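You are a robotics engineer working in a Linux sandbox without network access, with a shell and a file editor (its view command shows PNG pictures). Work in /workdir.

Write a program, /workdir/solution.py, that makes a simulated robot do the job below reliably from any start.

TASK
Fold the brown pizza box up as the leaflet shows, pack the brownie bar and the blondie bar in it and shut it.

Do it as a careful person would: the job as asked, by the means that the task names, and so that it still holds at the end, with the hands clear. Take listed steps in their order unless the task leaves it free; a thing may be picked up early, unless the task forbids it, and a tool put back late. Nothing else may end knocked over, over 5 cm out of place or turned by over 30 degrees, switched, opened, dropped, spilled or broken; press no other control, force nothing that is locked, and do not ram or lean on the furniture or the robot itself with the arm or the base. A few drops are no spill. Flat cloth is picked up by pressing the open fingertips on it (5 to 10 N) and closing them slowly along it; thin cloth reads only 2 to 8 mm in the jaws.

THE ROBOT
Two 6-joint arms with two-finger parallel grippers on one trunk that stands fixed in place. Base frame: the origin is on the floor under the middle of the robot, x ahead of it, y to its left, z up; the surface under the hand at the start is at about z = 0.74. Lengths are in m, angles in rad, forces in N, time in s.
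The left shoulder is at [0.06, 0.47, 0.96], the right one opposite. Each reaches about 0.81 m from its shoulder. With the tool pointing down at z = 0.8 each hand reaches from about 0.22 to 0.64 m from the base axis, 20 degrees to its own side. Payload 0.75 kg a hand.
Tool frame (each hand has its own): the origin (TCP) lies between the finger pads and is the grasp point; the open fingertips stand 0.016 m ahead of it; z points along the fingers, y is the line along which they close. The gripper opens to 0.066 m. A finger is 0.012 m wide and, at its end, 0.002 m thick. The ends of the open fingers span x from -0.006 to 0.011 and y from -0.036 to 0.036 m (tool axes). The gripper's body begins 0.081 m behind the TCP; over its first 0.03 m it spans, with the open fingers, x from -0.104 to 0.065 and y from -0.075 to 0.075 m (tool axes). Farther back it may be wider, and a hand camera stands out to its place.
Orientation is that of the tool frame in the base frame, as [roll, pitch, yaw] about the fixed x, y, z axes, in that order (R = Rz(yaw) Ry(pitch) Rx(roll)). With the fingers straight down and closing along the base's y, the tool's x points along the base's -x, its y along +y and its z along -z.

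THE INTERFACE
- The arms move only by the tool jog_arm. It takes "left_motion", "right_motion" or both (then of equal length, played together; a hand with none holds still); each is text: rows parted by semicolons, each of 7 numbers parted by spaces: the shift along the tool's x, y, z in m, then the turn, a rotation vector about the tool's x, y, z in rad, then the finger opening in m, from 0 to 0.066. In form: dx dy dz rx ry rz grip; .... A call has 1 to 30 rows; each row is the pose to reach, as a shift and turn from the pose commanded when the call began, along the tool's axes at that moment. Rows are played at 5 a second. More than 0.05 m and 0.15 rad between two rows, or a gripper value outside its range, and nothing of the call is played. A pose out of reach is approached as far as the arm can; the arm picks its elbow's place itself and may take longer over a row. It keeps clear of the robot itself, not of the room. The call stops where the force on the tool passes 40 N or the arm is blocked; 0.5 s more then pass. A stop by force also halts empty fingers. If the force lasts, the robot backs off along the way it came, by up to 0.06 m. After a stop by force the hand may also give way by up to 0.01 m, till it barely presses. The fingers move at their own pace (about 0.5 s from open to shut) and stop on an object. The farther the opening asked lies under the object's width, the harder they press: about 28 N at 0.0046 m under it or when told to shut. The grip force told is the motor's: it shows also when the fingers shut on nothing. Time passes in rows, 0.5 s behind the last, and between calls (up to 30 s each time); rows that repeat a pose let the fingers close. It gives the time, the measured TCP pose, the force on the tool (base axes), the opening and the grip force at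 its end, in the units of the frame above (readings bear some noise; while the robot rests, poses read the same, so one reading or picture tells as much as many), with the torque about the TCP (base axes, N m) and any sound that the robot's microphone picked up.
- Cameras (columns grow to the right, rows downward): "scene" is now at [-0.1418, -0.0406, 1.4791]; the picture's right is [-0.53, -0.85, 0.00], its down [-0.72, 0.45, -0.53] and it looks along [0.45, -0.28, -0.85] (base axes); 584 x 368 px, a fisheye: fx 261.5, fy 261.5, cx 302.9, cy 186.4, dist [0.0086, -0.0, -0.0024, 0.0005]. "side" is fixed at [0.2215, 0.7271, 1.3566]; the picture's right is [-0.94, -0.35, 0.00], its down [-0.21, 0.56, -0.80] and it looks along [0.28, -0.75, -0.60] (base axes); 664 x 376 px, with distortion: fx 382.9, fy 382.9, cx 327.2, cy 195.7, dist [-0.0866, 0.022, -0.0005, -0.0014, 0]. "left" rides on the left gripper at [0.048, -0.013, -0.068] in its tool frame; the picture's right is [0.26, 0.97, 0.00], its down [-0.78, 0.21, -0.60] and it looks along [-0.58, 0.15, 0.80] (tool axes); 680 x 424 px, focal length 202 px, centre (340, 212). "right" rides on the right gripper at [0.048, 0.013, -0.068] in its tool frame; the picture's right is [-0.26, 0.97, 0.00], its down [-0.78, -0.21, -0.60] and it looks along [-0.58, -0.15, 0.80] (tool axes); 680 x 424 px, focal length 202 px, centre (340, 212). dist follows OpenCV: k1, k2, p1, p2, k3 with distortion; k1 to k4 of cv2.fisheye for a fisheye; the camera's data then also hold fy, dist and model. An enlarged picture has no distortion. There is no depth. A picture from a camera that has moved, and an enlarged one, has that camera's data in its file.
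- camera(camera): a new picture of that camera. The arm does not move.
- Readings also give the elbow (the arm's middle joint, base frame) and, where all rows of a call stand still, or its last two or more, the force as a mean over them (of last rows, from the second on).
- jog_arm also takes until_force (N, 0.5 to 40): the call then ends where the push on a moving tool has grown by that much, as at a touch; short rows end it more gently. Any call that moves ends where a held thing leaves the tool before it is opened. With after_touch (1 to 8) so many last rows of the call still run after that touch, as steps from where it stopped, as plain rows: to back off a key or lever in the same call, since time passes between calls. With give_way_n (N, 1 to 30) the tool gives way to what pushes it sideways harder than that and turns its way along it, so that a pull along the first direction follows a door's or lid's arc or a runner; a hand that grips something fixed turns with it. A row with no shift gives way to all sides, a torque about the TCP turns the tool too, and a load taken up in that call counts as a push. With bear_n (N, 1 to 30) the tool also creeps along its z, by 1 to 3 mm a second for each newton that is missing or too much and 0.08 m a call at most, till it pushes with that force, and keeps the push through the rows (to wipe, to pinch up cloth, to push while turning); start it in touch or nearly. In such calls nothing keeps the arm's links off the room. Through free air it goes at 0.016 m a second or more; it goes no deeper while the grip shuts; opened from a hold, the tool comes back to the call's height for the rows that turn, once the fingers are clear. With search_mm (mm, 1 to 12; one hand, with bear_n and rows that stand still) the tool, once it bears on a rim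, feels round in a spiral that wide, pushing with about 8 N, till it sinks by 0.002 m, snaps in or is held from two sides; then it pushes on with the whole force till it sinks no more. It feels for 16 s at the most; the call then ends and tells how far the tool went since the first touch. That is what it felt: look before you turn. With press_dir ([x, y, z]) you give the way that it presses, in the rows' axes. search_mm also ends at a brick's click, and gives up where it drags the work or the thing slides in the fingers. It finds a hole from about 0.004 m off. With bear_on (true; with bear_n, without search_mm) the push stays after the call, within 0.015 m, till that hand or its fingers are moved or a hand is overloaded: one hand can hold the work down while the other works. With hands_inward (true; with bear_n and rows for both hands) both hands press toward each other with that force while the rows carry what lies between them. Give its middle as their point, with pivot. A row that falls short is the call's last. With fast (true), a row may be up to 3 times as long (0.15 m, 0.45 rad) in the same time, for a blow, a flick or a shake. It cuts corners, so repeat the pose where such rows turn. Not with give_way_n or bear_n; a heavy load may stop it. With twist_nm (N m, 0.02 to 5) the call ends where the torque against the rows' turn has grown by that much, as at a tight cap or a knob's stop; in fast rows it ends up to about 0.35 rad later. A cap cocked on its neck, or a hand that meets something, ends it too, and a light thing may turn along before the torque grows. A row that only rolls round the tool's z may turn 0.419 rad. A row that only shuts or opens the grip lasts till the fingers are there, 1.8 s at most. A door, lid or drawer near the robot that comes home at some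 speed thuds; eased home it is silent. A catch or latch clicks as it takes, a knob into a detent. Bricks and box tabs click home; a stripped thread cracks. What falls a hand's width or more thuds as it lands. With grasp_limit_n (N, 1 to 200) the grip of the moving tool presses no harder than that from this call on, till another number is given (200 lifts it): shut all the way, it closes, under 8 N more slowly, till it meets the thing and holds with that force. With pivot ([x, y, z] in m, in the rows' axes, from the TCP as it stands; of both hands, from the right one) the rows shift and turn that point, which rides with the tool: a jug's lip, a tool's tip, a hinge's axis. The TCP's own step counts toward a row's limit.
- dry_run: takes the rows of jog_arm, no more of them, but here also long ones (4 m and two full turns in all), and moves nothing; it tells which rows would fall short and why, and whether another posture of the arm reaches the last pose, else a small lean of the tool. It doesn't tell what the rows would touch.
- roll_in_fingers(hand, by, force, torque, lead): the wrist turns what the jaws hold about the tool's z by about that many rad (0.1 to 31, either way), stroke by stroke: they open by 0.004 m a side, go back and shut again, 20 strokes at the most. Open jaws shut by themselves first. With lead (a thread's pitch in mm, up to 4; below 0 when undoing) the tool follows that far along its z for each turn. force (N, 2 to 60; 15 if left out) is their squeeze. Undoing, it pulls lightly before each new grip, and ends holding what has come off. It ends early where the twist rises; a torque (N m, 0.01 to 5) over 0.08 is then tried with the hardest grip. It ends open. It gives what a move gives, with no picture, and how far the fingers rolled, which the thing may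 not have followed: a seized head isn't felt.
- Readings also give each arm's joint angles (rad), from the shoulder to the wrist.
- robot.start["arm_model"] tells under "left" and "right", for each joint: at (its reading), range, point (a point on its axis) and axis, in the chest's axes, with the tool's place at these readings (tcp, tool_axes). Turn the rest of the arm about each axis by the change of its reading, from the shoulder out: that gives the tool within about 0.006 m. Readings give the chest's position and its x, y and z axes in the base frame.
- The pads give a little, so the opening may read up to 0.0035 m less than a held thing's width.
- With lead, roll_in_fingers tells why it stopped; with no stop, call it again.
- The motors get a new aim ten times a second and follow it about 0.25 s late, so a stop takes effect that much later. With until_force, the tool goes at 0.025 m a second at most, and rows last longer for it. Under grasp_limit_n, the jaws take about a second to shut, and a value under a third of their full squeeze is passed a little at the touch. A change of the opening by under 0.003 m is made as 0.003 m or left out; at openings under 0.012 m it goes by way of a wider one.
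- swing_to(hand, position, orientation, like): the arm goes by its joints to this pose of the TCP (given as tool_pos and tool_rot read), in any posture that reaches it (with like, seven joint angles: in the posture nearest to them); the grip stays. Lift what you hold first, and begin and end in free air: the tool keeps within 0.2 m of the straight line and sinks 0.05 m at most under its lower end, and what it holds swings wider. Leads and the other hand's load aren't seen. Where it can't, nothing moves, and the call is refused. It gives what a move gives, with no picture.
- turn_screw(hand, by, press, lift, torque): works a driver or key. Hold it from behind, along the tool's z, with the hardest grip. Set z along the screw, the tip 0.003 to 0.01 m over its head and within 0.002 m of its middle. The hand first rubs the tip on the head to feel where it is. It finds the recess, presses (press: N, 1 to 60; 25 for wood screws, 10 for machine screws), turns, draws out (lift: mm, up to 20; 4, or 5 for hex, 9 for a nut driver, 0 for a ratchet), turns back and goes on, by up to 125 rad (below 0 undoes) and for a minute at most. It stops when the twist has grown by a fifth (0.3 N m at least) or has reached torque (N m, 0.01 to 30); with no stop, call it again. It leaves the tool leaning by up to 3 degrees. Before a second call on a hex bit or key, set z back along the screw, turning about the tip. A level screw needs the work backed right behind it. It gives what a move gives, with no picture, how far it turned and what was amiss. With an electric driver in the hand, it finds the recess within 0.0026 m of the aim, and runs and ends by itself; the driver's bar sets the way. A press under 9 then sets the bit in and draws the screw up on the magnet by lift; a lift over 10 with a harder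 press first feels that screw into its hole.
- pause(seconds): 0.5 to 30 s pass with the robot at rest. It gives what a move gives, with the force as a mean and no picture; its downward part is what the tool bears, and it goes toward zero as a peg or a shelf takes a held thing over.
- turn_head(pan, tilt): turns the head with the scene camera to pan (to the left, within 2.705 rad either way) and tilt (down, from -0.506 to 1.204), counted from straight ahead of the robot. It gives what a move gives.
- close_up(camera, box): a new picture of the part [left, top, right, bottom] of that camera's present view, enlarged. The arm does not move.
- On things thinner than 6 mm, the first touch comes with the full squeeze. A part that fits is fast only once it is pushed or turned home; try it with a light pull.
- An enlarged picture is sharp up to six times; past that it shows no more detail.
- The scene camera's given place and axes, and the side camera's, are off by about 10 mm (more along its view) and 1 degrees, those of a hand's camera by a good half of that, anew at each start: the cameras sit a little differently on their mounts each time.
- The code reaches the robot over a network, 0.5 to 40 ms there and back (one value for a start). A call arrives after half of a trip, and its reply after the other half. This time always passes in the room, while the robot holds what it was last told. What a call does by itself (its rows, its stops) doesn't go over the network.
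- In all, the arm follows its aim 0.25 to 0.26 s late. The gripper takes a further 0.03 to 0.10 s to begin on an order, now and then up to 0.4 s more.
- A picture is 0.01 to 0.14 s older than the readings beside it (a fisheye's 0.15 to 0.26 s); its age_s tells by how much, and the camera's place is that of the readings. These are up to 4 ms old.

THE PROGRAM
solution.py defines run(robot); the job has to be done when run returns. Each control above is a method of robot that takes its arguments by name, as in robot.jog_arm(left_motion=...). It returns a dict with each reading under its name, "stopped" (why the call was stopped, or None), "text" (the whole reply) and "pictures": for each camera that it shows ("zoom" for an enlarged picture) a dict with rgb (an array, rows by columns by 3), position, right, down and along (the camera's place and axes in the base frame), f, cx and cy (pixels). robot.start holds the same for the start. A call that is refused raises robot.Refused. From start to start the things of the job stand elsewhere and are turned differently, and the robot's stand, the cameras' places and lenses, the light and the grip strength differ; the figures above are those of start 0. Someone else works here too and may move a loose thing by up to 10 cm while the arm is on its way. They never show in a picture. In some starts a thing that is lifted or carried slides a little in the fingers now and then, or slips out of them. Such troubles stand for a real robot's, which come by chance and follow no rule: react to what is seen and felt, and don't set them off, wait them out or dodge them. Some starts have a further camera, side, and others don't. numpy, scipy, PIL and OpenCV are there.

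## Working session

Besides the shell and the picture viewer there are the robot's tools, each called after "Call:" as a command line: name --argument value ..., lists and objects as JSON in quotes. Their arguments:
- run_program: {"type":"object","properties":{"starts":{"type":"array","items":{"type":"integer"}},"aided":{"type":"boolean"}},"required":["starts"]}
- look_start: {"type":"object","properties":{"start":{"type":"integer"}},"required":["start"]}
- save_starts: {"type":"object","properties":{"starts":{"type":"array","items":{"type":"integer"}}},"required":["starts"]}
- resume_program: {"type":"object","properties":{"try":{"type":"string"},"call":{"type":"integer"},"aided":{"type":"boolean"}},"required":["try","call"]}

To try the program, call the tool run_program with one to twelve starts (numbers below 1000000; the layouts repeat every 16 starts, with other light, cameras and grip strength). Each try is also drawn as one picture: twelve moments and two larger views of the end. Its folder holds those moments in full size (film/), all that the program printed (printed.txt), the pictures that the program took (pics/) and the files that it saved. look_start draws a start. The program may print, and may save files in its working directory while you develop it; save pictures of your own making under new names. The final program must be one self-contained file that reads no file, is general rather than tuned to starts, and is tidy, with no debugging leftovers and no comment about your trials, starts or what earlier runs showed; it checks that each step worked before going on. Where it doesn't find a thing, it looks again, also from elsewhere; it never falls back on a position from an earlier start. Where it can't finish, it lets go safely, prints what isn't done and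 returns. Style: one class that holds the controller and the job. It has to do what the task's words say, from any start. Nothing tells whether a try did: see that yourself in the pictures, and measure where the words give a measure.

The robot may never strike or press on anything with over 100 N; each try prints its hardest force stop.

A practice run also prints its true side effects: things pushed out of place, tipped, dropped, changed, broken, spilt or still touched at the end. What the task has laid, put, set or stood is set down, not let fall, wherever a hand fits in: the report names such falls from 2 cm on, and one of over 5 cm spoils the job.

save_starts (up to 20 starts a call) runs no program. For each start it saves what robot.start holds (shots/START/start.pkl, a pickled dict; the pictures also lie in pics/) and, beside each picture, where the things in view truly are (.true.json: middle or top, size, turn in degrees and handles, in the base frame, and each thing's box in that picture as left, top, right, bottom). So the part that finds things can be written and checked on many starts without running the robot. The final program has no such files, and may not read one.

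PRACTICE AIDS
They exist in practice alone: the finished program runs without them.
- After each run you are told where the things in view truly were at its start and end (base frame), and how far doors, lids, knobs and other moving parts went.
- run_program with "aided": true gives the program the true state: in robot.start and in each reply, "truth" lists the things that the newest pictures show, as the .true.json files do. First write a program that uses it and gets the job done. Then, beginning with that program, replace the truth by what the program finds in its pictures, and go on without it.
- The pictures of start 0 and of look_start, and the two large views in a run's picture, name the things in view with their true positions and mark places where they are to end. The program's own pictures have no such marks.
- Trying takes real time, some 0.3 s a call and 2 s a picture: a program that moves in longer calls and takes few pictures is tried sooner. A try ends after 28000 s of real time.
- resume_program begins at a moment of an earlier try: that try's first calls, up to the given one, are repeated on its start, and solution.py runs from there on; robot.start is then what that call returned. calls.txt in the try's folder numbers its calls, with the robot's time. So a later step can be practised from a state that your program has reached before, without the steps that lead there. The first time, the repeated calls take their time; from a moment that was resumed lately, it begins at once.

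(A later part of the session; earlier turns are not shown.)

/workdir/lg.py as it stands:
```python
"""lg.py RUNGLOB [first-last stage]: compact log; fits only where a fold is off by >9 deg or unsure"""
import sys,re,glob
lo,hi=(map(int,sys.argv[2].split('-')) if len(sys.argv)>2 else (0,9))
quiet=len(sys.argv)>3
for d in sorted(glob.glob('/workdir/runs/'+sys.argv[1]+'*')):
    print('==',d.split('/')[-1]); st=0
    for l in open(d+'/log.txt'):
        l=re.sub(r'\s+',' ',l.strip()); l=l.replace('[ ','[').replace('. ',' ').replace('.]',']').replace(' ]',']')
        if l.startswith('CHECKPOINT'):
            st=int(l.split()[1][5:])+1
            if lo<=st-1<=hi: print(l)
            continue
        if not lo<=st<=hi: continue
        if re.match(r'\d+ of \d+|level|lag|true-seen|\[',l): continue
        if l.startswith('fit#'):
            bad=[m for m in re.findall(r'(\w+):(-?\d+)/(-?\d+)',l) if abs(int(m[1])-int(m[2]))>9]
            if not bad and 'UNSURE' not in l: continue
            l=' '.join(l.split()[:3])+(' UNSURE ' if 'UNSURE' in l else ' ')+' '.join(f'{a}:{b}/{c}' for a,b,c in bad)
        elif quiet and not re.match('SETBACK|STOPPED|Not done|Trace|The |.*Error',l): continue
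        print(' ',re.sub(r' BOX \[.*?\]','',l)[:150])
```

Call:
run_program --starts '[1,2,3,5,7,9,10,14]' --aided true

```text
start 1: the program ran to its end; ended at 883 s after 417 calls; force stops 0; side effects: none; picture: runs/050_start1/film.png
truly, at the start (base frame, m): brown pizza box middle [0.434, 0.038, 0.741], turned 12.0 degrees; brownie bar middle [0.328, -0.312, 0.75], turned 1.0 degrees; brown pizza box inside top [0.434, 0.039, 0.742], turned 12.0 degrees; blondie bar middle [0.521, -0.363, 0.75], turned 18.0 degrees; brown pizza box left side middle [0.319, 0.014, 0.741], turned to 0.0 degrees (shut 90.0, open 0.0); brown pizza box left front ear middle [0.345, -0.105, 0.741], turned to -0.0 degrees (shut 90.0, open 0.0); brown pizza box left back ear middle [0.295, 0.131, 0.741], turned to 0.0 degrees (shut 90.0, open 0.0); brown pizza box front wall middle [0.459, -0.08, 0.741], turned to -0.0 degrees (shut 90.0, open 0.0); brown pizza box back wall middle [0.409, 0.156, 0.741], turned to -0.0 degrees (shut 90.0, open 0.0); brown pizza box wall top middle [0.465, -0.108, 0.741], turned to -0.0 degrees (shut 90.0, open 0.0); brown pizza box inner wall middle [0.471, -0.135, 0.741], turned to -0.0 degrees (shut 90.0, open 0.0); brown pizza box right side middle [0.548, 0.063, 0.741], turned to 0.0 degrees (shut 90.0, open 0.0); brown pizza box right front ear middle [0.573, -0.056, 0.741], turned to -0.0 degrees (shut 90.0, open 0.0); brown pizza box right back ear middle [0.523, 0.18, 0.741], turned to 0.0 degrees (shut 90.0, open 0.0); brown pizza box left lid wing middle [0.278, 0.252, 0.741], turned to 0.0 degrees (shut 90.0, open 0.0); brown pizza box lid middle [0.384, 0.271, 0.741], turned to 0.0 degrees (shut 90.0, open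 0.0)
truly, at the end (base frame, m): brown pizza box middle [0.41, -0.036, 0.741], turned 9.0 degrees; brownie bar middle [0.4, 0.01, 0.752], turned -170.0 degrees; brown pizza box inside top [0.41, -0.035, 0.742], turned 9.0 degrees; blondie bar middle [0.414, -0.066, 0.752], turned 9.0 degrees; brown pizza box wall top middle [0.426, -0.128, 0.793], turned to 82.6 degrees (shut 90.0, open 0.0); brown pizza box left front ear middle [0.364, -0.138, 0.767], turned to 89.6 degrees (shut 90.0, open 0.0); brown pizza box front wall middle [0.426, -0.13, 0.767], turned to 89.5 degrees (shut 90.0, open 0.0); brown pizza box inner wall middle [0.425, -0.125, 0.768], turned to 96.6 degrees (shut 90.0, open 0.0); brown pizza box lid flap middle [0.425, -0.123, 0.766], turned to 88.9 degrees (shut 90.0, open 0.0); brown pizza box right front ear middle [0.487, -0.117, 0.767], turned to 89.6 degrees (shut 90.0, open 0.0); brown pizza box back wall middle [0.395, 0.057, 0.767], turned to 90.2 degrees (shut 90.0, open 0.0); brown pizza box left lid wing middle [0.324, -0.051, 0.77], turned to 91.1 degrees (shut 90.0, open 0.0); brown pizza box left side middle [0.32, -0.051, 0.767], turned to 89.3 degrees (shut 90.0, open 0.0); brown pizza box left back ear middle [0.333, 0.044, 0.767], turned to 90.0 degrees (shut 90.0, open 0.0); brown pizza box lid middle [0.41, -0.033, 0.791], turned to 91.4 degrees (shut 90.0, open 0.0); brown pizza box right back ear middle [0.458, 0.065, 0.767], turned to 89.7 degrees (shut 90.0, open 0.0)
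truly, parts that move: brown pizza box left side turns from 90 (shut) to 0 (open) degrees: 0 at the start, 0 to 142.6 on the way, 89.3 at the end; brown pizza box left front ear turns from 90 (shut) to 0 (open) degrees: -0 at the start, -10.6 to 135.5 on the way, 89.6 at the end; brown pizza box left back ear turns from 90 (shut) to 0 (open) degrees: 0 at the start, -10.6 to 151.3 on the way, 90 at the end; brown pizza box front wall turns from 90 (shut) to 0 (open) degrees: -0 at the start, -0.2 to 92.5 on the way, 89.5 at the end; brown pizza box back wall turns from 90 (shut) to 0 (open) degrees: -0 at the start, -0.5 to 90.5 on the way, 90.2 at the end; brown pizza box wall top turns from 90 (shut) to 0 (open) degrees: -0 at the start, -0 to 90 on the way, 82.6 at the end; brown pizza box inner wall turns from 90 (shut) to 0 (open) degrees: -0 at the start, -0.1 to 126.1 on the way, 96.6 at the end; brown pizza box right side turns from 90 (shut) to 0 (open) degrees: 0 at the start, 0 to 144.1 on the way, 89.3 at the end
0 setbacks

start 2: the program ran to its end; ended at 800 s after 371 calls; force stops 0; side effects: none; picture: runs/050_start2/film.png
truly, at the start (base frame, m): brown pizza box middle [0.359, -0.051, 0.741], turned 2.0 degrees; brownie bar middle [0.309, -0.322, 0.75], turned 11.0 degrees; brown pizza box inside top [0.359, -0.05, 0.742], turned 2.0 degrees; blondie bar middle [0.451, -0.327, 0.75], turned 1.0 degrees; brown pizza box left side middle [0.242, -0.055, 0.741], turned to 0.0 degrees (shut 90.0, open 0.0); brown pizza box left back ear middle [0.237, 0.064, 0.741], turned to 0.0 degrees (shut 90.0, open 0.0); brown pizza box back wall middle [0.354, 0.07, 0.741], turned to -0.0 degrees (shut 90.0, open 0.0); brown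 pizza box left front ear middle [0.247, -0.177, 0.741], turned to -0.0 degrees (shut 90.0, open 0.0); brown pizza box front wall middle [0.364, -0.171, 0.741], turned to -0.0 degrees (shut 90.0, open 0.0); brown pizza box wall top middle [0.365, -0.2, 0.741], turned to -0.0 degrees (shut 90.0, open 0.0); brown pizza box right side middle [0.476, -0.046, 0.741], turned to 0.0 degrees (shut 90.0, open 0.0); brown pizza box inner wall middle [0.366, -0.228, 0.741], turned to -0.0 degrees (shut 90.0, open 0.0); brown pizza box right back ear middle [0.471, 0.074, 0.741], turned to 0.0 degrees (shut 90.0, open 0.0); brown pizza box left lid wing middle [0.241, 0.186, 0.741], turned to 0.0 degrees (shut 90.0, open 0.0); brown pizza box right front ear middle [0.48, -0.168, 0.741], turned to -0.0 degrees (shut 90.0, open 0.0); brown pizza box lid middle [0.349, 0.187, 0.741], turned to 0.0 degrees (shut 90.0, open 0.0)
truly, at the end (base frame, m): brown pizza box middle [0.404, -0.038, 0.741], turned 10.0 degrees; brownie bar middle [0.396, 0.013, 0.752], turned -170.0 degrees; brown pizza box inside top [0.404, -0.037, 0.742], turned 10.0 degrees; blondie bar middle [0.407, -0.063, 0.752], turned 10.0 degrees; brown pizza box wall top middle [0.42, -0.129, 0.793], turned to 85.4 degrees (shut 90.0, open 0.0); brown pizza box left front ear middle [0.359, -0.14, 0.767], turned to 89.6 degrees (shut 90.0, open 0.0); brown pizza box front wall middle [0.42, -0.132, 0.767], turned to 89.5 degrees (shut 90.0, open 0.0); brown pizza box inner wall middle [0.419, -0.127, 0.768], turned to 93.7 degrees (shut 90.0, open 0.0); brown pizza box lid flap middle [0.419, -0.124, 0.766], turned to 88.1 degrees (shut 90.0, open 0.0); brown pizza box right front ear middle [0.481, -0.119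, 0.767], turned to 89.6 degrees (shut 90.0, open 0.0); brown pizza box left lid wing middle [0.319, -0.052, 0.769], turned to 91.5 degrees (shut 90.0, open 0.0); brown pizza box left side middle [0.314, -0.053, 0.767], turned to 89.3 degrees (shut 90.0, open 0.0); brown pizza box back wall middle [0.389, 0.055, 0.767], turned to 89.5 degrees (shut 90.0, open 0.0); brown pizza box lid middle [0.404, -0.034, 0.79], turned to 92.1 degrees (shut 90.0, open 0.0); brown pizza box left back ear middle [0.327, 0.042, 0.767], turned to 89.6 degrees (shut 90.0, open 0.0); brown pizza box right back ear middle [0.452, 0.063, 0.767], turned to 89.6 degrees (shut 90.0, open 0.0)
truly, parts that move: brown pizza box left side turns from 90 (shut) to 0 (open) degrees: 0 at the start, 0 to 145.7 on the way, 89.3 at the end; brown pizza box left back ear turns from 90 (shut) to 0 (open) degrees: 0 at the start, -16 to 148.6 on the way, 89.6 at the end; brown pizza box back wall turns from 90 (shut) to 0 (open) degrees: -0 at the start, -1.7 to 90.5 on the way, 89.5 at the end; brown pizza box left front ear turns from 90 (shut) to 0 (open) degrees: -0 at the start, -15.4 to 135.1 on the way, 89.6 at the end; brown pizza box front wall turns from 90 (shut) to 0 (open) degrees: -0 at the start, -0.2 to 93.5 on the way, 89.5 at the end; brown pizza box wall top turns from 90 (shut) to 0 (open) degrees: -0 at the start, -0 to 90.7 on the way, 85.4 at the end; brown pizza box right side turns from 90 (shut) to 0 (open) degrees: 0 at the start, 0 to 142.6 on the way, 89.5 at the end; brown pizza box inner wall turns from 90 (shut) to 0 (open) degrees: -0 at the start, -0 to 125.9 on the way, 93.7 at the end
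0 setbacks

start 3: the program ran to its end; ended at 868 s after 423 calls; force stops 0; side effects: none; picture: runs/050_start3/film.png
truly, at the start (base frame, m): brown pizza box middle [0.314, 0.155, 0.741], turned 40.0 degrees; brownie bar middle [0.482, -0.091, 0.75], turned 43.0 degrees; brown pizza box inside top [0.313, 0.156, 0.742], turned 40.0 degrees; blondie bar middle [0.623, -0.092, 0.75], turned 31.0 degrees; brown pizza box right side middle [0.404, 0.23, 0.741], turned to 0.0 degrees (shut 90.0, open 0.0); brown pizza box right back ear middle [0.326, 0.322, 0.741], turned to 0.0 degrees (shut 90.0, open 0.0); brown pizza box back wall middle [0.236, 0.248, 0.741], turned to -0.0 degrees (shut 90.0, open 0.0); brown pizza box left front ear middle [0.303, -0.013, 0.741], turned to -0.0 degrees (shut 90.0, open 0.0); brown pizza box right front ear middle [0.482, 0.137, 0.741], turned to -0.0 degrees (shut 90.0, open 0.0); brown pizza box front wall middle [0.392, 0.063, 0.741], turned to -0.0 degrees (shut 90.0, open 0.0); brown pizza box inner wall middle [0.428, 0.019, 0.741], turned to -0.0 degrees (shut 90.0, open 0.0); brown pizza box wall top middle [0.41, 0.041, 0.741], turned to -0.0 degrees (shut 90.0, open 0.0); brown pizza box left side middle [0.224, 0.08, 0.741], turned to 0.0 degrees (shut 90.0, open 0.0); brown pizza box left back ear middle [0.147, 0.172, 0.741], turned to 0.0 degrees (shut 90.0, open 0.0); brown pizza box right lid wing middle [0.242, 0.41, 0.741], turned to 0.0 degrees (shut 90.0, open 0.0); brown pizza box lid middle [0.161, 0.337, 0.741], turned to 0.0 degrees (shut 90.0, open 0.0)
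truly, at the end (base frame, m): brown pizza box middle [0.409, -0.039, 0.741], turned 10.0 degrees; brownie bar middle [0.417, 0.008, 0.752], turned 10.0 degrees; brown pizza box inside top [0.409, -0.038, 0.742], turned 10.0 degrees; blondie bar middle [0.42, -0.069, 0.752], turned 9.0 degrees; brown pizza box wall top middle [0.425, -0.131, 0.793], turned to 83.8 degrees (shut 90.0, open 0.0); brown pizza box left front ear middle [0.364, -0.141, 0.767], turned to 89.6 degrees (shut 90.0, open 0.0); brown pizza box front wall middle [0.426, -0.133, 0.767], turned to 89.5 degrees (shut 90.0, open 0.0); brown pizza box lid flap middle [0.424, -0.126, 0.771], turned to 90.1 degrees (shut 90.0, open 0.0); brown pizza box inner wall middle [0.425, -0.128, 0.768], turned to 95.4 degrees (shut 90.0, open 0.0); leaflet middle [0.553, 0.503, 0.873], turned -55.0 degrees; brown pizza box right front ear middle [0.486, -0.12, 0.767], turned to 89.6 degrees (shut 90.0, open 0.0); brown pizza box left lid wing middle [0.324, -0.055, 0.772], turned to 91.6 degrees (shut 90.0, open 0.0); brown pizza box left side middle [0.319, -0.055, 0.767], turned to 89.2 degrees (shut 90.0, open 0.0); brown pizza box lid middle [0.409, -0.036, 0.793], turned to 90.1 degrees (shut 90.0, open 0.0); brown pizza box back wall middle [0.393, 0.054, 0.767], turned to 90.0 degrees (shut 90.0, open 0.0); brown pizza box left back ear middle [0.331, 0.041, 0.767], turned to 89.6 degrees (shut 90.0, open 0.0)
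truly, parts that move: brown pizza box right side turns from 90 (shut) to 0 (open) degrees: 0 at the start, 0 to 139.8 on the way, 89.2 at the end; brown pizza box right back ear turns from 90 (shut) to 0 (open) degrees: 0 at the start, -4.2 to 151.9 on the way, 89.6 at the end; brown pizza box back wall turns from 90 (shut) to 0 (open) degrees: -0 at the start, -0.7 to 90.5 on the way, 90 at the end; brown pizza box left front ear turns from 90 (shut) to 0 (open) degrees: -0 at the start, -3.7 to 133.9 on the way, 89.6 at the end; brown pizza box right front ear turns from 90 (shut) to 0 (open) degrees: -0 at the start, -4.3 to 135.3 on the way, 89.6 at the end; brown pizza box front wall turns from 90 (shut) to 0 (open) degrees: -0 at the start, -0.1 to 91.8 on the way, 89.5 at the end; brown pizza box inner wall turns from 90 (shut) to 0 (open) degrees: -0 at the start, -0 to 125.9 on the way, 95.4 at the end; brown pizza box wall top turns from 90 (shut) to 0 (open) degrees: -0 at the start, -0.3 to 90.2 on the way, 83.8 at the end
0 setbacks

start 5: the program ran to its end; ended at 795 s after 368 calls; force stops 0; side effects: none; picture: runs/050_start5/film.png
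truly, at the start (base frame, m): brown pizza box middle [0.396, -0.021, 0.741], turned -16.0 degrees; brownie bar middle [0.284, -0.301, 0.75], turned 9.0 degrees; brown pizza box inside top [0.397, -0.02, 0.742], turned -16.0 degrees; blondie bar middle [0.453, -0.312, 0.75], turned 29.0 degrees; brown pizza box left side middle [0.284, 0.011, 0.741], turned to 0.0 degrees (shut 90.0, open 0.0); brown pizza box back wall middle [0.429, 0.095, 0.741], turned to -0.0 degrees (shut 90.0, open 0.0); brown pizza box left back ear middle [0.317, 0.127, 0.741], turned to 0.0 degrees (shut 90.0, open 0.0); brown pizza box front wall middle [0.363, -0.137, 0.741], turned to -0.0 degrees (shut 90.0, open 0.0); brown pizza box left front ear middle [0.251, -0.106, 0.741], turned to -0.0 degrees (shut 90.0, open 0.0); brown pizza box right side middle [0.509, -0.053, 0.741], turned to 0.0 degrees (shut 90.0, open 0.0); brown pizza box wall top middle [0.355, -0.164, 0.741], turned to -0.0 degrees (shut 90.0, open 0.0); brown pizza box inner wall middle [0.348, -0.191, 0.741], turned to -0.0 degrees (shut 90.0, open 0.0); brown pizza box right back ear middle [0.541, 0.063, 0.741], turned to 0.0 degrees (shut 90.0, open 0.0); brown pizza box right front ear middle [0.475, -0.17, 0.741], turned to -0.0 degrees (shut 90.0, open 0.0); brown pizza box lid middle [0.461, 0.208, 0.741], turned to 0.0 degrees (shut 90.0, open 0.0); brown pizza box left lid wing middle [0.358, 0.241, 0.741], turned to 0.0 degrees (shut 90.0, open 0.0)
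truly, at the end (base frame, m): brown pizza box middle [0.41, -0.041, 0.741], turned 11.0 degrees; brownie bar middle [0.404, 0.009, 0.752], turned -168.0 degrees; brown pizza box inside top [0.41, -0.04, 0.742], turned 11.0 degrees; blondie bar middle [0.418, -0.069, 0.752], turned 11.0 degrees; brown pizza box left front ear middle [0.367, -0.144, 0.767], turned to 89.6 degrees (shut 90.0, open 0.0); brown pizza box wall top middle [0.428, -0.132, 0.793], turned to 88.0 degrees (shut 90.0, open 0.0); brown pizza box front wall middle [0.429, -0.134, 0.767], turned to 89.5 degrees (shut 90.0, open 0.0); brown pizza box inner wall middle [0.428, -0.129, 0.768], turned to 91.2 degrees (shut 90.0, open 0.0); brown pizza box lid flap middle [0.427, -0.126, 0.769], turned to 87.4 degrees (shut 90.0, open 0.0); brown pizza box right front ear middle [0.489, -0.12, 0.767], turned to 89.6 degrees (shut 90.0, open 0.0); brown pizza box left lid wing middle [0.325, -0.056, 0.771], turned to 91.3 degrees (shut 90.0, open 0.0); brown pizza box left side middle [0.321, -0.059, 0.767], turned to 89.3 degrees (shut 90.0, open 0.0); brown pizza box lid middle [0.409, -0.036, 0.792], turned to 92.5 degrees (shut 90.0, open 0.0); brown pizza box back wall middle [0.392, 0.053, 0.767], turned to 88.0 degrees (shut 90.0, open 0.0); brown pizza box left back ear middle [0.33, 0.037, 0.767], turned to 89.5 degrees (shut 90.0, open 0.0); brown pizza box right back ear middle [0.455, 0.062, 0.767], turned to 89.5 degrees (shut 90.0, open 0.0)
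truly, parts that move: brown pizza box left side turns from 90 (shut) to 0 (open) degrees: 0 at the start, 0 to 142.6 on the way, 89.3 at the end; brown pizza box back wall turns from 90 (shut) to 0 (open) degrees: -0 at the start, -0.6 to 90.5 on the way, 88 at the end; brown pizza box left back ear turns from 90 (shut) to 0 (open) degrees: 0 at the start, -10.8 to 149.5 on the way, 89.5 at the end; brown pizza box front wall turns from 90 (shut) to 0 (open) degrees: -0 at the start, -0.1 to 92.9 on the way, 89.5 at the end; brown pizza box left front ear turns from 90 (shut) to 0 (open) degrees: -0 at the start, -10.8 to 134.7 on the way, 89.6 at the end; brown pizza box right side turns from 90 (shut) to 0 (open) degrees: 0 at the start, 0 to 142.2 on the way, 89.5 at the end; brown pizza box wall top turns from 90 (shut) to 0 (open) degrees: -0 at the start, -0 to 93.4 on the way, 88 at the end; brown pizza box inner wall turns from 90 (shut) to 0 (open) degrees: -0 at the start, -0.1 to 126.2 on the way, 91.2 at the end
0 setbacks

start 7: the program ran to its end; ended at 978 s after 447 calls; force stops 0; side effects: none; picture: runs/050_start7/film.png
truly, at the start (base frame, m): brown pizza box middle [0.388, 0.051, 0.741], turned 32.0 degrees; brownie bar middle [0.291, -0.314, 0.75], turned 18.0 degrees; brown pizza box inside top [0.388, 0.052, 0.742], turned 32.0 degrees; blondie bar middle [0.513, -0.29, 0.75], turned 16.0 degrees; brown pizza box left side middle [0.29, -0.012, 0.741], turned to 0.0 degrees (shut 90.0, open 0.0); brown pizza box back wall middle [0.324, 0.153, 0.741], turned to -0.0 degrees (shut 90.0, open 0.0); brown pizza box front wall middle [0.453, -0.051, 0.741], turned to -0.0 degrees (shut 90.0, open 0.0); brown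 pizza box left back ear middle [0.225, 0.09, 0.741], turned to 0.0 degrees (shut 90.0, open 0.0); brown pizza box left front ear middle [0.355, -0.114, 0.741], turned to -0.0 degrees (shut 90.0, open 0.0); brown pizza box wall top middle [0.468, -0.075, 0.741], turned to -0.0 degrees (shut 90.0, open 0.0); brown pizza box right side middle [0.487, 0.114, 0.741], turned to 0.0 degrees (shut 90.0, open 0.0); brown pizza box inner wall middle [0.483, -0.098, 0.741], turned to -0.0 degrees (shut 90.0, open 0.0); brown pizza box right back ear middle [0.422, 0.215, 0.741], turned to 0.0 degrees (shut 90.0, open 0.0); brown pizza box right front ear middle [0.552, 0.011, 0.741], turned to -0.0 degrees (shut 90.0, open 0.0); brown pizza box lid middle [0.261, 0.252, 0.741], turned to 0.0 degrees (shut 90.0, open 0.0); brown pizza box left lid wing middle [0.167, 0.197, 0.741], turned to 0.0 degrees (shut 90.0, open 0.0)
truly, at the end (base frame, m): brown pizza box middle [0.405, -0.047, 0.741], turned 11.0 degrees; brownie bar middle [0.401, 0.005, 0.752], turned 12.0 degrees; brown pizza box inside top [0.405, -0.045, 0.742], turned 11.0 degrees; blondie bar middle [0.414, -0.075, 0.752], turned 12.0 degrees; brown pizza box left front ear middle [0.362, -0.149, 0.767], turned to 89.6 degrees (shut 90.0, open 0.0); brown pizza box wall top middle [0.423, -0.137, 0.794], turned to 78.5 degrees (shut 90.0, open 0.0); brown pizza box front wall middle [0.424, -0.14, 0.767], turned to 89.6 degrees (shut 90.0, open 0.0); brown pizza box inner wall middle [0.423, -0.135, 0.768], turned to 100.6 degrees (shut 90.0, open 0.0); brown pizza box lid flap middle [0.422, -0.132, 0.768], turned to 89.2 degrees (shut 90.0, open 0.0); brown pizza box right front ear middle [0.484, -0.125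, 0.767], turned to 89.6 degrees (shut 90.0, open 0.0); brown pizza box left lid wing middle [0.32, -0.063, 0.771], turned to 91.4 degrees (shut 90.0, open 0.0); brown pizza box left side middle [0.316, -0.064, 0.767], turned to 89.2 degrees (shut 90.0, open 0.0); brown pizza box lid middle [0.405, -0.043, 0.791], turned to 91.1 degrees (shut 90.0, open 0.0); brown pizza box back wall middle [0.387, 0.046, 0.767], turned to 89.9 degrees (shut 90.0, open 0.0); brown pizza box left back ear middle [0.325, 0.032, 0.767], turned to 89.6 degrees (shut 90.0, open 0.0); brown pizza box right back ear middle [0.45, 0.056, 0.767], turned to 89.6 degrees (shut 90.0, open 0.0)
truly, parts that move: brown pizza box left side turns from 90 (shut) to 0 (open) degrees: 0 at the start, 0 to 142.4 on the way, 89.2 at the end; brown pizza box back wall turns from 90 (shut) to 0 (open) degrees: -0 at the start, -0.5 to 90.5 on the way, 89.9 at the end; brown pizza box front wall turns from 90 (shut) to 0 (open) degrees: -0 at the start, -0.2 to 92 on the way, 89.6 at the end; brown pizza box left back ear turns from 90 (shut) to 0 (open) degrees: 0 at the start, -8.7 to 152.6 on the way, 89.6 at the end; brown pizza box left front ear turns from 90 (shut) to 0 (open) degrees: -0 at the start, -8.5 to 135.2 on the way, 89.6 at the end; brown pizza box wall top turns from 90 (shut) to 0 (open) degrees: -0 at the start, -0 to 89.2 on the way, 78.5 at the end; brown pizza box right side turns from 90 (shut) to 0 (open) degrees: 0 at the start, 0 to 142.3 on the way, 89.4 at the end; brown pizza box inner wall turns from 90 (shut) to 0 (open) degrees: -0 at the start, -0 to 126.4 on the way, 100.6 at the end
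1 setbacks

start 9: the program ran to its end; ended at 1486 s after 843 calls; force stops 0; side effects: none; picture: runs/050_start9/film.png
truly, at the start (base frame, m): brown pizza box middle [0.344, 0.151, 0.741], turned 25.0 degrees; brownie bar middle [0.497, -0.1, 0.75], turned 44.0 degrees; brown pizza box inside top [0.343, 0.152, 0.742], turned 25.0 degrees; blondie bar middle [0.635, 0.196, 0.75], turned 5.0 degrees; brown pizza box right back ear middle [0.398, 0.309, 0.741], turned to 0.0 degrees (shut 90.0, open 0.0); brown pizza box back wall middle [0.292, 0.26, 0.741], turned to -0.0 degrees (shut 90.0, open 0.0); brown pizza box left front ear middle [0.29, -0.009, 0.741], turned to -0.0 degrees (shut 90.0, open 0.0); brown pizza box inner wall middle [0.419, -0.009, 0.741], turned to -0.0 degrees (shut 90.0, open 0.0); brown pizza box wall top middle [0.407, 0.016, 0.741], turned to -0.0 degrees (shut 90.0, open 0.0); brown pizza box front wall middle [0.395, 0.042, 0.741], turned to -0.0 degrees (shut 90.0, open 0.0); brown pizza box right lid wing middle [0.339, 0.416, 0.741], turned to 0.0 degrees (shut 90.0, open 0.0); brown pizza box right side middle [0.45, 0.201, 0.741], turned to 0.0 degrees (shut 90.0, open 0.0); brown pizza box lid middle [0.243, 0.366, 0.741], turned to 0.0 degrees (shut 90.0, open 0.0); brown pizza box left back ear middle [0.187, 0.21, 0.741], turned to 0.0 degrees (shut 90.0, open 0.0); brown pizza box left side middle [0.238, 0.101, 0.741], turned to 0.0 degrees (shut 90.0, open 0.0); brown pizza box left lid wing middle [0.143, 0.324, 0.741], turned to 0.0 degrees (shut 90.0, open 0.0)
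truly, at the end (base frame, m): brown pizza box middle [0.405, -0.044, 0.741], turned 11.0 degrees; brownie bar middle [0.407, 0.01, 0.752], turned 12.0 degrees; brown pizza box inside top [0.404, -0.043, 0.742], turned 11.0 degrees; blondie bar middle [0.632, 0.244, 0.75], turned -20.0 degrees; brown pizza box lid flap middle [0.344, 0.272, 0.831], turned to 63.4 degrees (shut 90.0, open 0.0); brown pizza box left lid wing middle [0.276, 0.164, 0.805], turned to 91.3 degrees (shut 90.0, open 0.0); brown pizza box lid middle [0.361, 0.183, 0.784], turned to -3.1 degrees (shut 90.0, open 0.0); brown pizza box right lid wing middle [0.448, 0.197, 0.805], turned to 89.0 degrees (shut 90.0, open 0.0); brown pizza box left front ear middle [0.361, -0.147, 0.767], turned to 89.6 degrees (shut 90.0, open 0.0); brown pizza box wall top middle [0.422, -0.135, 0.793], turned to 84.6 degrees (shut 90.0, open 0.0); brown pizza box front wall middle [0.422, -0.138, 0.767], turned to 89.5 degrees (shut 90.0, open 0.0); brown pizza box inner wall middle [0.421, -0.133, 0.768], turned to 94.5 degrees (shut 90.0, open 0.0); leaflet middle [0.412, 0.591, 0.873], turned -46.0 degrees; brown pizza box right front ear middle [0.483, -0.124, 0.767], turned to 89.6 degrees (shut 90.0, open 0.0); brown pizza box left side middle [0.315, -0.062, 0.767], turned to 89.4 degrees (shut 90.0, open 0.0); brown pizza box back wall middle [0.382, 0.073, 0.75], turned to 19.4 degrees (shut 90.0, open 0.0)
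truly, parts that move: brown pizza box right back ear turns from 90 (shut) to 0 (open) degrees: 0 at the start, -3.3 to 152.9 on the way, 88.5 at the end; brown pizza box back wall turns from 90 (shut) to 0 (open) degrees: -0 at the start, -0.7 to 89.6 on the way, 19.4 at the end; brown pizza box left front ear turns from 90 (shut) to 0 (open) degrees: -0 at the start, -5 to 135 on the way, 89.6 at the end; brown pizza box inner wall turns from 90 (shut) to 0 (open) degrees: -0 at the start, -0 to 127.5 on the way, 94.5 at the end; brown pizza box wall top turns from 90 (shut) to 0 (open) degrees: -0 at the start, -0.3 to 90.6 on the way, 84.6 at the end; brown pizza box front wall turns from 90 (shut) to 0 (open) degrees: -0 at the start, -0.1 to 91.9 on the way, 89.5 at the end; brown pizza box right lid wing turns from 90 (shut) to 0 (open) degrees: 0 at the start, 0 to 149.3 on the way, 89 at the end; brown pizza box right side turns from 90 (shut) to 0 (open) degrees: 0 at the start, 0 to 139.1 on the way, 89.1 at the end
5 setbacks Not done (the blondie bar is not in the box): packing the bars, shutting the lid

start 10: the program ran to its end; ended at 842 s after 395 calls; force stops 1, the hardest at 40 N; side effects: none; picture: runs/050_start10/film.png
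truly, at the start (base frame, m): brown pizza box middle [0.317, -0.01, 0.741], turned 7.0 degrees; brownie bar middle [0.31, -0.298, 0.75], turned 15.0 degrees; brown pizza box inside top [0.317, -0.009, 0.742], turned 7.0 degrees; blondie bar middle [0.525, -0.291, 0.75], turned -6.0 degrees; brown pizza box right side middle [0.433, 0.004, 0.741], turned to 0.0 degrees (shut 90.0, open 0.0); brown pizza box back wall middle [0.303, 0.11, 0.741], turned to -0.0 degrees (shut 90.0, open 0.0); brown pizza box right back ear middle [0.419, 0.123, 0.741], turned to 0.0 degrees (shut 90.0, open 0.0); brown pizza box front wall middle [0.332, -0.13, 0.741], turned to -0.0 degrees (shut 90.0, open 0.0); brown pizza box left side middle [0.201, -0.024, 0.741], turned to 0.0 degrees (shut 90.0, open 0.0); brown pizza box right front ear middle [0.448, -0.116, 0.741], turned to -0.0 degrees (shut 90.0, open 0.0); brown pizza box wall top middle [0.335, -0.158, 0.741], turned to -0.0 degrees (shut 90.0, open 0.0); brown pizza box left back ear middle [0.187, 0.095, 0.741], turned to 0.0 degrees (shut 90.0, open 0.0); brown pizza box inner wall middle [0.339, -0.186, 0.741], turned to -0.0 degrees (shut 90.0, open 0.0); brown pizza box left front ear middle [0.216, -0.145, 0.741], turned to -0.0 degrees (shut 90.0, open 0.0); brown pizza box lid middle [0.289, 0.226, 0.741], turned to 0.0 degrees (shut 90.0, open 0.0); brown pizza box right lid wing middle [0.396, 0.243, 0.741], turned to 0.0 degrees (shut 90.0, open 0.0)
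truly, at the end (base frame, m): brown pizza box middle [0.409, -0.052, 0.741], turned 9.0 degrees; brown pizza box inside top [0.409, -0.051, 0.742], turned 9.0 degrees; blondie bar middle [0.419, -0.081, 0.752], turned 10.0 degrees; brown pizza box left front ear middle [0.362, -0.153, 0.767], turned to 89.6 degrees (shut 90.0, open 0.0); brown pizza box wall top middle [0.423, -0.144, 0.793], turned to 84.8 degrees (shut 90.0, open 0.0); brown pizza box front wall middle [0.423, -0.146, 0.767], turned to 89.5 degrees (shut 90.0, open 0.0); brown pizza box lid flap middle [0.422, -0.138, 0.77], turned to 87.4 degrees (shut 90.0, open 0.0); brown pizza box inner wall middle [0.423, -0.141, 0.768], turned to 94.4 degrees (shut 90.0, open 0.0); brown pizza box right front ear middle [0.484, -0.134, 0.767], turned to 89.6 degrees (shut 90.0, open 0.0); brown pizza box left lid wing middle [0.323, -0.064, 0.772], turned to 91.4 degrees (shut 90.0, open 0.0); brown pizza box left side middle [0.319, -0.066, 0.767], turned to 89.4 degrees (shut 90.0, open 0.0); brown pizza box lid middle [0.408, -0.047, 0.793], turned to 92.4 degrees (shut 90.0, open 0.0); brown pizza box back wall middle [0.394, 0.042, 0.767], turned to 87.7 degrees (shut 90.0, open 0.0); brown pizza box left back ear middle [0.332, 0.029, 0.767], turned to 89.5 degrees (shut 90.0, open 0.0); brown pizza box right back ear middle [0.457, 0.049, 0.767], turned to 89.5 degrees (shut 90.0, open 0.0); brown pizza box right lid wing middle [0.495, -0.037, 0.772], turned to 89.0 degrees (shut 90.0, open 0.0)
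truly, parts that move: brown pizza box right side turns from 90 (shut) to 0 (open) degrees: 0 at the start, 0 to 140.9 on the way, 89.4 at the end; brown pizza box back wall turns from 90 (shut) to 0 (open) degrees: -0 at the start, -0.7 to 90.5 on the way, 87.7 at the end; brown pizza box right back ear turns from 90 (shut) to 0 (open) degrees: 0 at the start, -6.5 to 152.7 on the way, 89.5 at the end; brown pizza box front wall turns from 90 (shut) to 0 (open) degrees: -0 at the start, -0.1 to 92.9 on the way, 89.5 at the end; brown pizza box left side turns from 90 (shut) to 0 (open) degrees: 0 at the start, 0 to 140 on the way, 89.4 at the end; brown pizza box right front ear turns from 90 (shut) to 0 (open) degrees: -0 at the start, -6.5 to 134.5 on the way, 89.6 at the end; brown pizza box wall top turns from 90 (shut) to 0 (open) degrees: -0 at the start, -0 to 91.4 on the way, 84.8 at the end; brown pizza box left back ear turns from 90 (shut) to 0 (open) degrees: 0 at the start, -4.7 to 148.7 on the way, 89.5 at the end
1 setbacks

start 14: the program ran to its end; ended at 968 s after 472 calls; force stops 1, the hardest at 40 N; side effects: none; picture: runs/050_start14/film.png
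truly, at the start (base frame, m): brown pizza box middle [0.31, 0.174, 0.741], turned 39.0 degrees; brownie bar middle [0.471, -0.06, 0.75], turned 56.0 degrees; brown pizza box inside top [0.31, 0.175, 0.742], turned 39.0 degrees; blondie bar middle [0.6, 0.16, 0.75], turned 66.0 degrees; brown pizza box right side middle [0.401, 0.248, 0.741], turned to 0.0 degrees (shut 90.0, open 0.0); brown pizza box right back ear middle [0.325, 0.341, 0.741], turned to 0.0 degrees (shut 90.0, open 0.0); brown pizza box left front ear middle [0.297, 0.006, 0.741], turned to -0.0 degrees (shut 90.0, open 0.0); brown pizza box inner wall middle [0.423, 0.037, 0.741], turned to -0.0 degrees (shut 90.0, open 0.0); brown pizza box back wall middle [0.234, 0.267, 0.741], turned to -0.0 degrees (shut 90.0, open 0.0); brown pizza box wall top middle [0.405, 0.058, 0.741], turned to -0.0 degrees (shut 90.0, open 0.0); brown pizza box front wall middle [0.387, 0.08, 0.741], turned to -0.0 degrees (shut 90.0, open 0.0); brown pizza box right front ear middle [0.478, 0.154, 0.741], turned to -0.0 degrees (shut 90.0, open 0.0); leaflet middle [0.569, 0.463, 0.873], turned -43.0 degrees; brown pizza box right lid wing middle [0.241, 0.429, 0.741], turned to 0.0 degrees (shut 90.0, open 0.0); brown pizza box left side middle [0.22, 0.1, 0.741], turned to 0.0 degrees (shut 90.0, open 0.0); brown pizza box lid middle [0.16, 0.358, 0.741], turned to 0.0 degrees (shut 90.0, open 0.0)
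truly, at the end (base frame, m): brown pizza box middle [0.406, -0.047, 0.741], turned 9.0 degrees; brownie bar middle [0.406, 0.001, 0.752], turned 10.0 degrees; brown pizza box inside top [0.405, -0.046, 0.742], turned 9.0 degrees; blondie bar middle [0.411, -0.078, 0.752], turned -176.0 degrees; brown pizza box wall top middle [0.42, -0.139, 0.793], turned to 82.8 degrees (shut 90.0, open 0.0); brown pizza box left front ear middle [0.359, -0.149, 0.767], turned to 89.6 degrees (shut 90.0, open 0.0); brown pizza box front wall middle [0.421, -0.141, 0.767], turned to 89.5 degrees (shut 90.0, open 0.0); brown pizza box inner wall middle [0.42, -0.136, 0.768], turned to 96.4 degrees (shut 90.0, open 0.0); brown pizza box lid flap middle [0.419, -0.134, 0.769], turned to 89.8 degrees (shut 90.0, open 0.0); leaflet middle [0.574, 0.473, 0.873], turned -40.0 degrees; brown pizza box right front ear middle [0.481, -0.129, 0.767], turned to 89.6 degrees (shut 90.0, open 0.0); brown pizza box left lid wing middle [0.32, -0.061, 0.771], turned to 91.7 degrees (shut 90.0, open 0.0); brown pizza box left side middle [0.315, -0.062, 0.767], turned to 89.2 degrees (shut 90.0, open 0.0); brown pizza box lid middle [0.405, -0.044, 0.792], turned to 90.5 degrees (shut 90.0, open 0.0); brown pizza box back wall middle [0.391, 0.046, 0.767], turned to 90.1 degrees (shut 90.0, open 0.0); brown pizza box left back ear middle [0.328, 0.034, 0.767], turned to 89.7 degrees (shut 90.0, open 0.0)
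truly, parts that move: brown pizza box right side turns from 90 (shut) to 0 (open) degrees: 0 at the start, 0 to 141 on the way, 89.2 at the end; brown pizza box right back ear turns from 90 (shut) to 0 (open) degrees: 0 at the start, -6.8 to 151.9 on the way, 89.7 at the end; brown pizza box left front ear turns from 90 (shut) to 0 (open) degrees: -0 at the start, -7.3 to 134.6 on the way, 89.6 at the end; brown pizza box inner wall turns from 90 (shut) to 0 (open) degrees: -0 at the start, -0 to 127.2 on the way, 96.4 at the end; brown pizza box back wall turns from 90 (shut) to 0 (open) degrees: -0 at the start, -0.6 to 90.5 on the way, 90.1 at the end; brown pizza box wall top turns from 90 (shut) to 0 (open) degrees: -0 at the start, -0.9 to 89.6 on the way, 82.8 at the end; brown pizza box front wall turns from 90 (shut) to 0 (open) degrees: -0 at the start, -0.2 to 92.3 on the way, 89.5 at the end; brown pizza box right front ear turns from 90 (shut) to 0 (open) degrees: -0 at the start, -6.8 to 134.9 on the way, 89.6 at the end
1 setbacks
```

```bash
cd /workdir && python3 lg.py 050 0-9 q | cut -c1-130
```

```text
== 050_start1
CHECKPOINT stage0 call 56 t 88.2 cpu 5
CHECKPOINT stage1 call 109 t 194.6 cpu 10
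CHECKPOINT stage2 call 128 t 242.2 cpu 12
  fit#131 pry 616/694 inner:11/-0
  fit#138 pry 647/737 inner:-0/24
CHECKPOINT stage3 call 173 t 349.9 cpu 18
  fit#186 pinch_fold 710/747 NBE:73/86
  fit#194 hover 632/677 NBE:74/86
CHECKPOINT stage4 call 214 t 457.8 cpu 21
CHECKPOINT stage5 call 261 t 562.0 cpu 27
  fit#301 pinch_fold 320/590 back:26/16
CHECKPOINT stage6 call 302 t 673.9 cpu 31
  fit#333 move_bar 293/554 back:29/14 flap:52/63
  fit#353 move_bar 302/555 back:29/14 flap:52/63
  fit#378 move_bar 325/589 back:30/14 flap:51/63
CHECKPOINT stage7 call 380 t 789.0 cpu 34
  fit#383 hover 409/748 back:30/14 flap:50/63
  fit#388 pinch_fold 383/693 back:29/14
CHECKPOINT stage8 call 412 t 875.4 cpu 38
== 050_start10
CHECKPOINT stage0 call 56 t 88.8 cpu 6
CHECKPOINT stage1 call 107 t 191.7 cpu 11
CHECKPOINT stage2 call 126 t 238.7 cpu 12
  fit#136 pry 636/666 inner:37/24
CHECKPOINT stage3 call 164 t 337.1 cpu 17
CHECKPOINT stage4 call 192 t 411.2 cpu 19
  STOPPED 243 raise_back/raise_lid stopped in row 13 (right hand): the force on the tool passed its limit at 40 N (the readin
  SETBACK stopped in row 13 (right hand): the force on the tool passed its limit at 40 N (the readings are from after the stop); t
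CHECKPOINT stage5 call 273 t 580.7 cpu 32
  fit#297 pinch_fold 524/613 FW:35/52
  fit#300 hover 546/634 FW:36/52
CHECKPOINT stage6 call 314 t 692.1 cpu 35
CHECKPOINT stage7 call 366 t 766.3 cpu 37
CHECKPOINT stage8 call 390 t 835.1 cpu 40
== 050_start14
CHECKPOINT stage0 call 123 t 190.9 cpu 11
CHECKPOINT stage1 call 175 t 298.8 cpu 16
CHECKPOINT stage2 call 194 t 346.0 cpu 18
  fit#211 pry 650/699 inner:35/23
  fit#239 lock_front 1137/1157 top:53/88 inner:106/91
CHECKPOINT stage3 call 239 t 460.2 cpu 24
CHECKPOINT stage4 call 281 t 562.8 cpu 26
  STOPPED 322 raise_back/raise_lid stopped in row 13 (right hand): the force on the tool passed its limit at 40 N (the readin
  SETBACK stopped in row 13 (right hand): the force on the tool passed its limit at 40 N (the readings are from after the stop); t
CHECKPOINT stage5 call 352 t 710.1 cpu 36
CHECKPOINT stage6 call 393 t 820.9 cpu 40
CHECKPOINT stage7 call 443 t 891.8 cpu 42
CHECKPOINT stage8 call 467 t 960.3 cpu 45
== 050_start2
CHECKPOINT stage0 call 56 t 89.7 cpu 5
CHECKPOINT stage1 call 109 t 196.4 cpu 10
CHECKPOINT stage2 call 128 t 243.2 cpu 12
  fit#166 lock_front 1173/1186 NFE:80/90
CHECKPOINT stage3 call 166 t 342.1 cpu 17
CHECKPOINT stage4 call 194 t 417.7 cpu 19
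CHECKPOINT stage5 call 241 t 521.8 cpu 25
  fit#265 pinch_fold 550/637 FW:36/52
  fit#268 hover 536/598 FW:36/52
CHECKPOINT stage6 call 282 t 634.9 cpu 29
CHECKPOINT stage7 call 342 t 723.6 cpu 31
CHECKPOINT stage8 call 366 t 793.1 cpu 34
== 050_start3
CHECKPOINT stage0 call 122 t 185.7 cpu 11
CHECKPOINT stage1 call 171 t 291.5 cpu 16
CHECKPOINT stage2 call 190 t 338.6 cpu 18
  fit#200 pry 594/625 top:-4/6 inner:36/18
CHECKPOINT stage3 call 228 t 437.2 cpu 23
CHECKPOINT stage4 call 256 t 511.8 cpu 25
CHECKPOINT stage5 call 303 t 613.3 cpu 31
CHECKPOINT stage6 call 344 t 724.2 cpu 34
CHECKPOINT stage7 call 394 t 792.1 cpu 36
CHECKPOINT stage8 call 418 t 860.9 cpu 39
== 050_start5
CHECKPOINT stage0 call 56 t 89.1 cpu 5
CHECKPOINT stage1 call 108 t 195.5 cpu 10
CHECKPOINT stage2 call 127 t 242.6 cpu 12
  fit#137 pry 632/729 inner:8/20
  fit#172 lock_front 1118/1158 inner:97/87
CHECKPOINT stage3 call 172 t 355.8 cpu 18
CHECKPOINT stage4 call 200 t 430.2 cpu 20
CHECKPOINT stage5 call 247 t 532.6 cpu 26
CHECKPOINT stage6 call 288 t 644.4 cpu 30
CHECKPOINT stage7 call 339 t 718.7 cpu 31
CHECKPOINT stage8 call 363 t 788.0 cpu 35
== 050_start7
CHECKPOINT stage0 call 73 t 128.4 cpu 6
CHECKPOINT stage1 call 139 t 264.6 cpu 12
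CHECKPOINT stage2 call 158 t 312.2 cpu 14
CHECKPOINT stage3 call 196 t 410.7 cpu 19
  fit#209 pinch_fold 695/727 NBE:73/86
  fit#217 hover 652/680 NBE:74/86
  fit#222 pinch_fold 722/750 NBE:76/91
  fit#230 hover 646/673 NBE:78/90
  fit#235 pinch_fold 720/743 NBE:77/91
  SETBACK the near back ear does not stay up NBE=91
  fit#253 find_anew 1100/1138 NBE:77/91
  fit#260 hover 618/643 NBE:77/90
CHECKPOINT stage4 call 280 t 616.7 cpu 27
CHECKPOINT stage5 call 327 t 719.9 cpu 33
  fit#351 pinch_fold 590/652 top:88/78
  fit#354 hover 563/621 top:88/78
  fit#359 pinch_fold 531/574 top:88/78
  fit#362 hover 470/498 top:88/78
  fit#367 pinch_fold 476/489 top:88/78
CHECKPOINT stage6 call 368 t 831.6 cpu 37
  fit#391 move_bar 437/463 top:88/78
  fit#416 move_bar 467/487 top:88/78
CHECKPOINT stage7 call 418 t 900.6 cpu 39
  fit#442 shut 294/314 top:88/78
CHECKPOINT stage8 call 442 t 970.5 cpu 42
== 050_start9
CHECKPOINT stage0 call 120 t 193.8 cpu 11
CHECKPOINT stage1 call 173 t 305.0 cpu 16
CHECKPOINT stage2 call 192 t 352.3 cpu 17
  fit#202 pry 650/674 top:-8/2 inner:36/26
  fit#230 lock_front 1142/1179 top:54/89 inner:106/90
CHECKPOINT stage3 call 230 t 451.3 cpu 23
CHECKPOINT stage4 call 258 t 526.7 cpu 24
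CHECKPOINT stage5 call 305 t 630.5 cpu 30
CHECKPOINT stage6 call 346 t 742.4 cpu 34
  SETBACK the blondie bar is not in the box
  SETBACK the blondie bar is not in the box
  SETBACK the blondie bar is not in the box
  SETBACK the blondie bar is not in the box
  SETBACK the blondie bar is not in the box
  Not done (the blondie bar is not in the box): packing the bars, shutting the lid
```

```bash
cd /workdir && cp job.py job_v4.py; python3 lg.py 050_start9 7-7 | head -24; echo; python3 lg.py 050_start7 4-5 | grep -v fit; grep -h "^hold" runs/050_start{10,14,1,7}/log.txt | sed 's/BOX.*//; s/[A-Za-z]*=.*//' | tr -s ' ' | tr '\n' ';' | cut -c1-2600
```

```text
== 050_start9
  brownie 0.81 [602 -184 26] back=19 lid=-3 flap=63
  brownie 0.88 [602 -185.5 28.5]
  brownie 0.86 [599 -187 28.5]
  gripped 0.0422 5.7 err [-0.8 6.4 8.6]
  down err [1.9 2.3 11.3]
  brownie 0.94 [406.3 7.5 12]
  packed [12.4 51.7 0] 1
  blondie 0.84 [630 192 6]
  blondie 0.93 [631.5 199.5 6]
  blondie 0.88 [628.5 199.5 6]
  gripped 0.0494 5.2 err [-1.7 2 3.7]
  down err [1.2 -0 5.1]
  blondie 0.91 [605.5 340 -13.5]
  blondie 0.91 [605.5 338.5 -15]
  blondie 0.87 [605.5 338.5 -15]
  gripped 0.0494 4.6 err [0 -0.6 8.7]
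  down err [0.7 -1.7 8.9]
  blondie 0.90 [598 340 -12]
  blondie 0.90 [598 340 -12]
  blondie 0.87 [598 338.5 -12]
  gripped 0.0494 4.3 err [-2.9 0.3 6.7]
  down err [1.9 -0.2 9.8]
  blondie 0.91 [604 340 -13.5]

== 050_start7
  peak err [1.9 -0.6 0.6] NBE=148
  peak err [4.2 1.5 2.3] top=86 inner=94 NBE=153
  peak err [9.4 4.8 -1.8] top=84 inner=96 NBE=150
  SETBACK the near back ear does not stay up NBE=91
  box 0.96 [390 12 7.6]
  peak err [0.6 -1.7 0.6] NBE=149
  peak err [7.5 2.5 6.7] top=82 inner=99 FBE=153 NBE=90
CHECKPOINT stage4 call 280 t 616.7 cpu 27
  hold 21 [-1 -0 21] [2.3 -23.8 3.5] top=79
  caught err [-0.2 0.6 0.3]
  up err [-4.3 -4.4 -5.1] flap=6
  caught err [1.2 2.6 0]
  up err [-4.9 0.4 -3.9] back=13 lid=30 flap=31
  pinched [-1.6 334.6 36.9] back=1 lid=7 flap=39
  held [-2.1 69.8 249.9] back=90 flap=-18 TILT 1
CHECKPOINT stage5 call 327 t 719.9 cpu 33
hold 14 [-2. 1. 19.] [-0.7 84.9 4. ] ;hold 14 [-1. 1. 14.] [ 0.1 -132.6 1.4] ;hold 27 [-2. 1. 31.] [69. 62.8 6.5] ;hold 27 [-1. -3. 26.] [-71.2 52.2 2.7] ;hold 25 [ 1. 1. 29.] [-18.8 -69.9 2.7] ;hold 25 [-2. 2. 25.] [42.9 81.2 5.7] ;hold 21 [-1. -4. 23.] [ -1.6 -23.1 1.1] ;hold 21 [-0. 0. 21.] [ -2.6 -21.2 0.9] ;hold 14 [ 0. -4. 19.] [75.9 85.1 3.5] ;hold 14 [ 2. 3. 18.] [ 0.5 -132.2 4.6] ;hold 27 [ 0. -0. 25.] [69.4 62.9 2.9] ;hold 27 [ 0. 2. 27.] [-70. 50.3 5.2] ;hold 25 [-5. -4. 27.] [-18.4 -68.5 4.5] ;hold 25 [-0. 0. 22.] [43.5 83.4 2.8] ;hold 21 [ 1. -0. 21.] [ -1.3 -21. 2.8] ;hold 21 [ 3. -0. 23.] [ -0.5 -20.9 3. ] ;hold 14 [-1. -1. 20.] [ 2.1 86.2 4.3] ;hold 14 [-3. -2. 19.] [ 0.2 -128.2 5.8] ;hold 27 [ 0. 1. 31.] [72.1 62.2 7. ] ;hold 27 [-1. -2. 29.] [-72.5 54.9 4.8] ;hold 25 [-1. -0. 29.] [-19.3 -67.1 6.4] ;hold 25 [ 2. -2. 26.] [41.8 81.5 5.7] ;hold 21 [ 3. 0. 24.] [ 0.9 -20. 4.8] ;hold 14 [-2.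 4. 15.] [-1.1 85.7 3.6] ;hold 14 [-5. -4. 16.] [ 2.4 -133.2 3.7] ;hold 14 [ 0. -0. 18.] [ 3.8 86.2 4.2] ;hold 14 [-7. -6. 22.] [ 0.3 -133.5 3.9] ;hold 27 [ 2. 0. 32.] [71.2 64.6 6.1] ;hold 27 [-1. -2. 28.] [-70.9 52.8 4.9] ;hold 25 [-0. 3. 27.] [-19.5 -68.6 5. ] ;hold 25 [-4. 2. 31.] [40.6 82.7 5.4] ;hold 21 [-1. -0. 21.] [ 2.3 -23.8 3.5] ;
```

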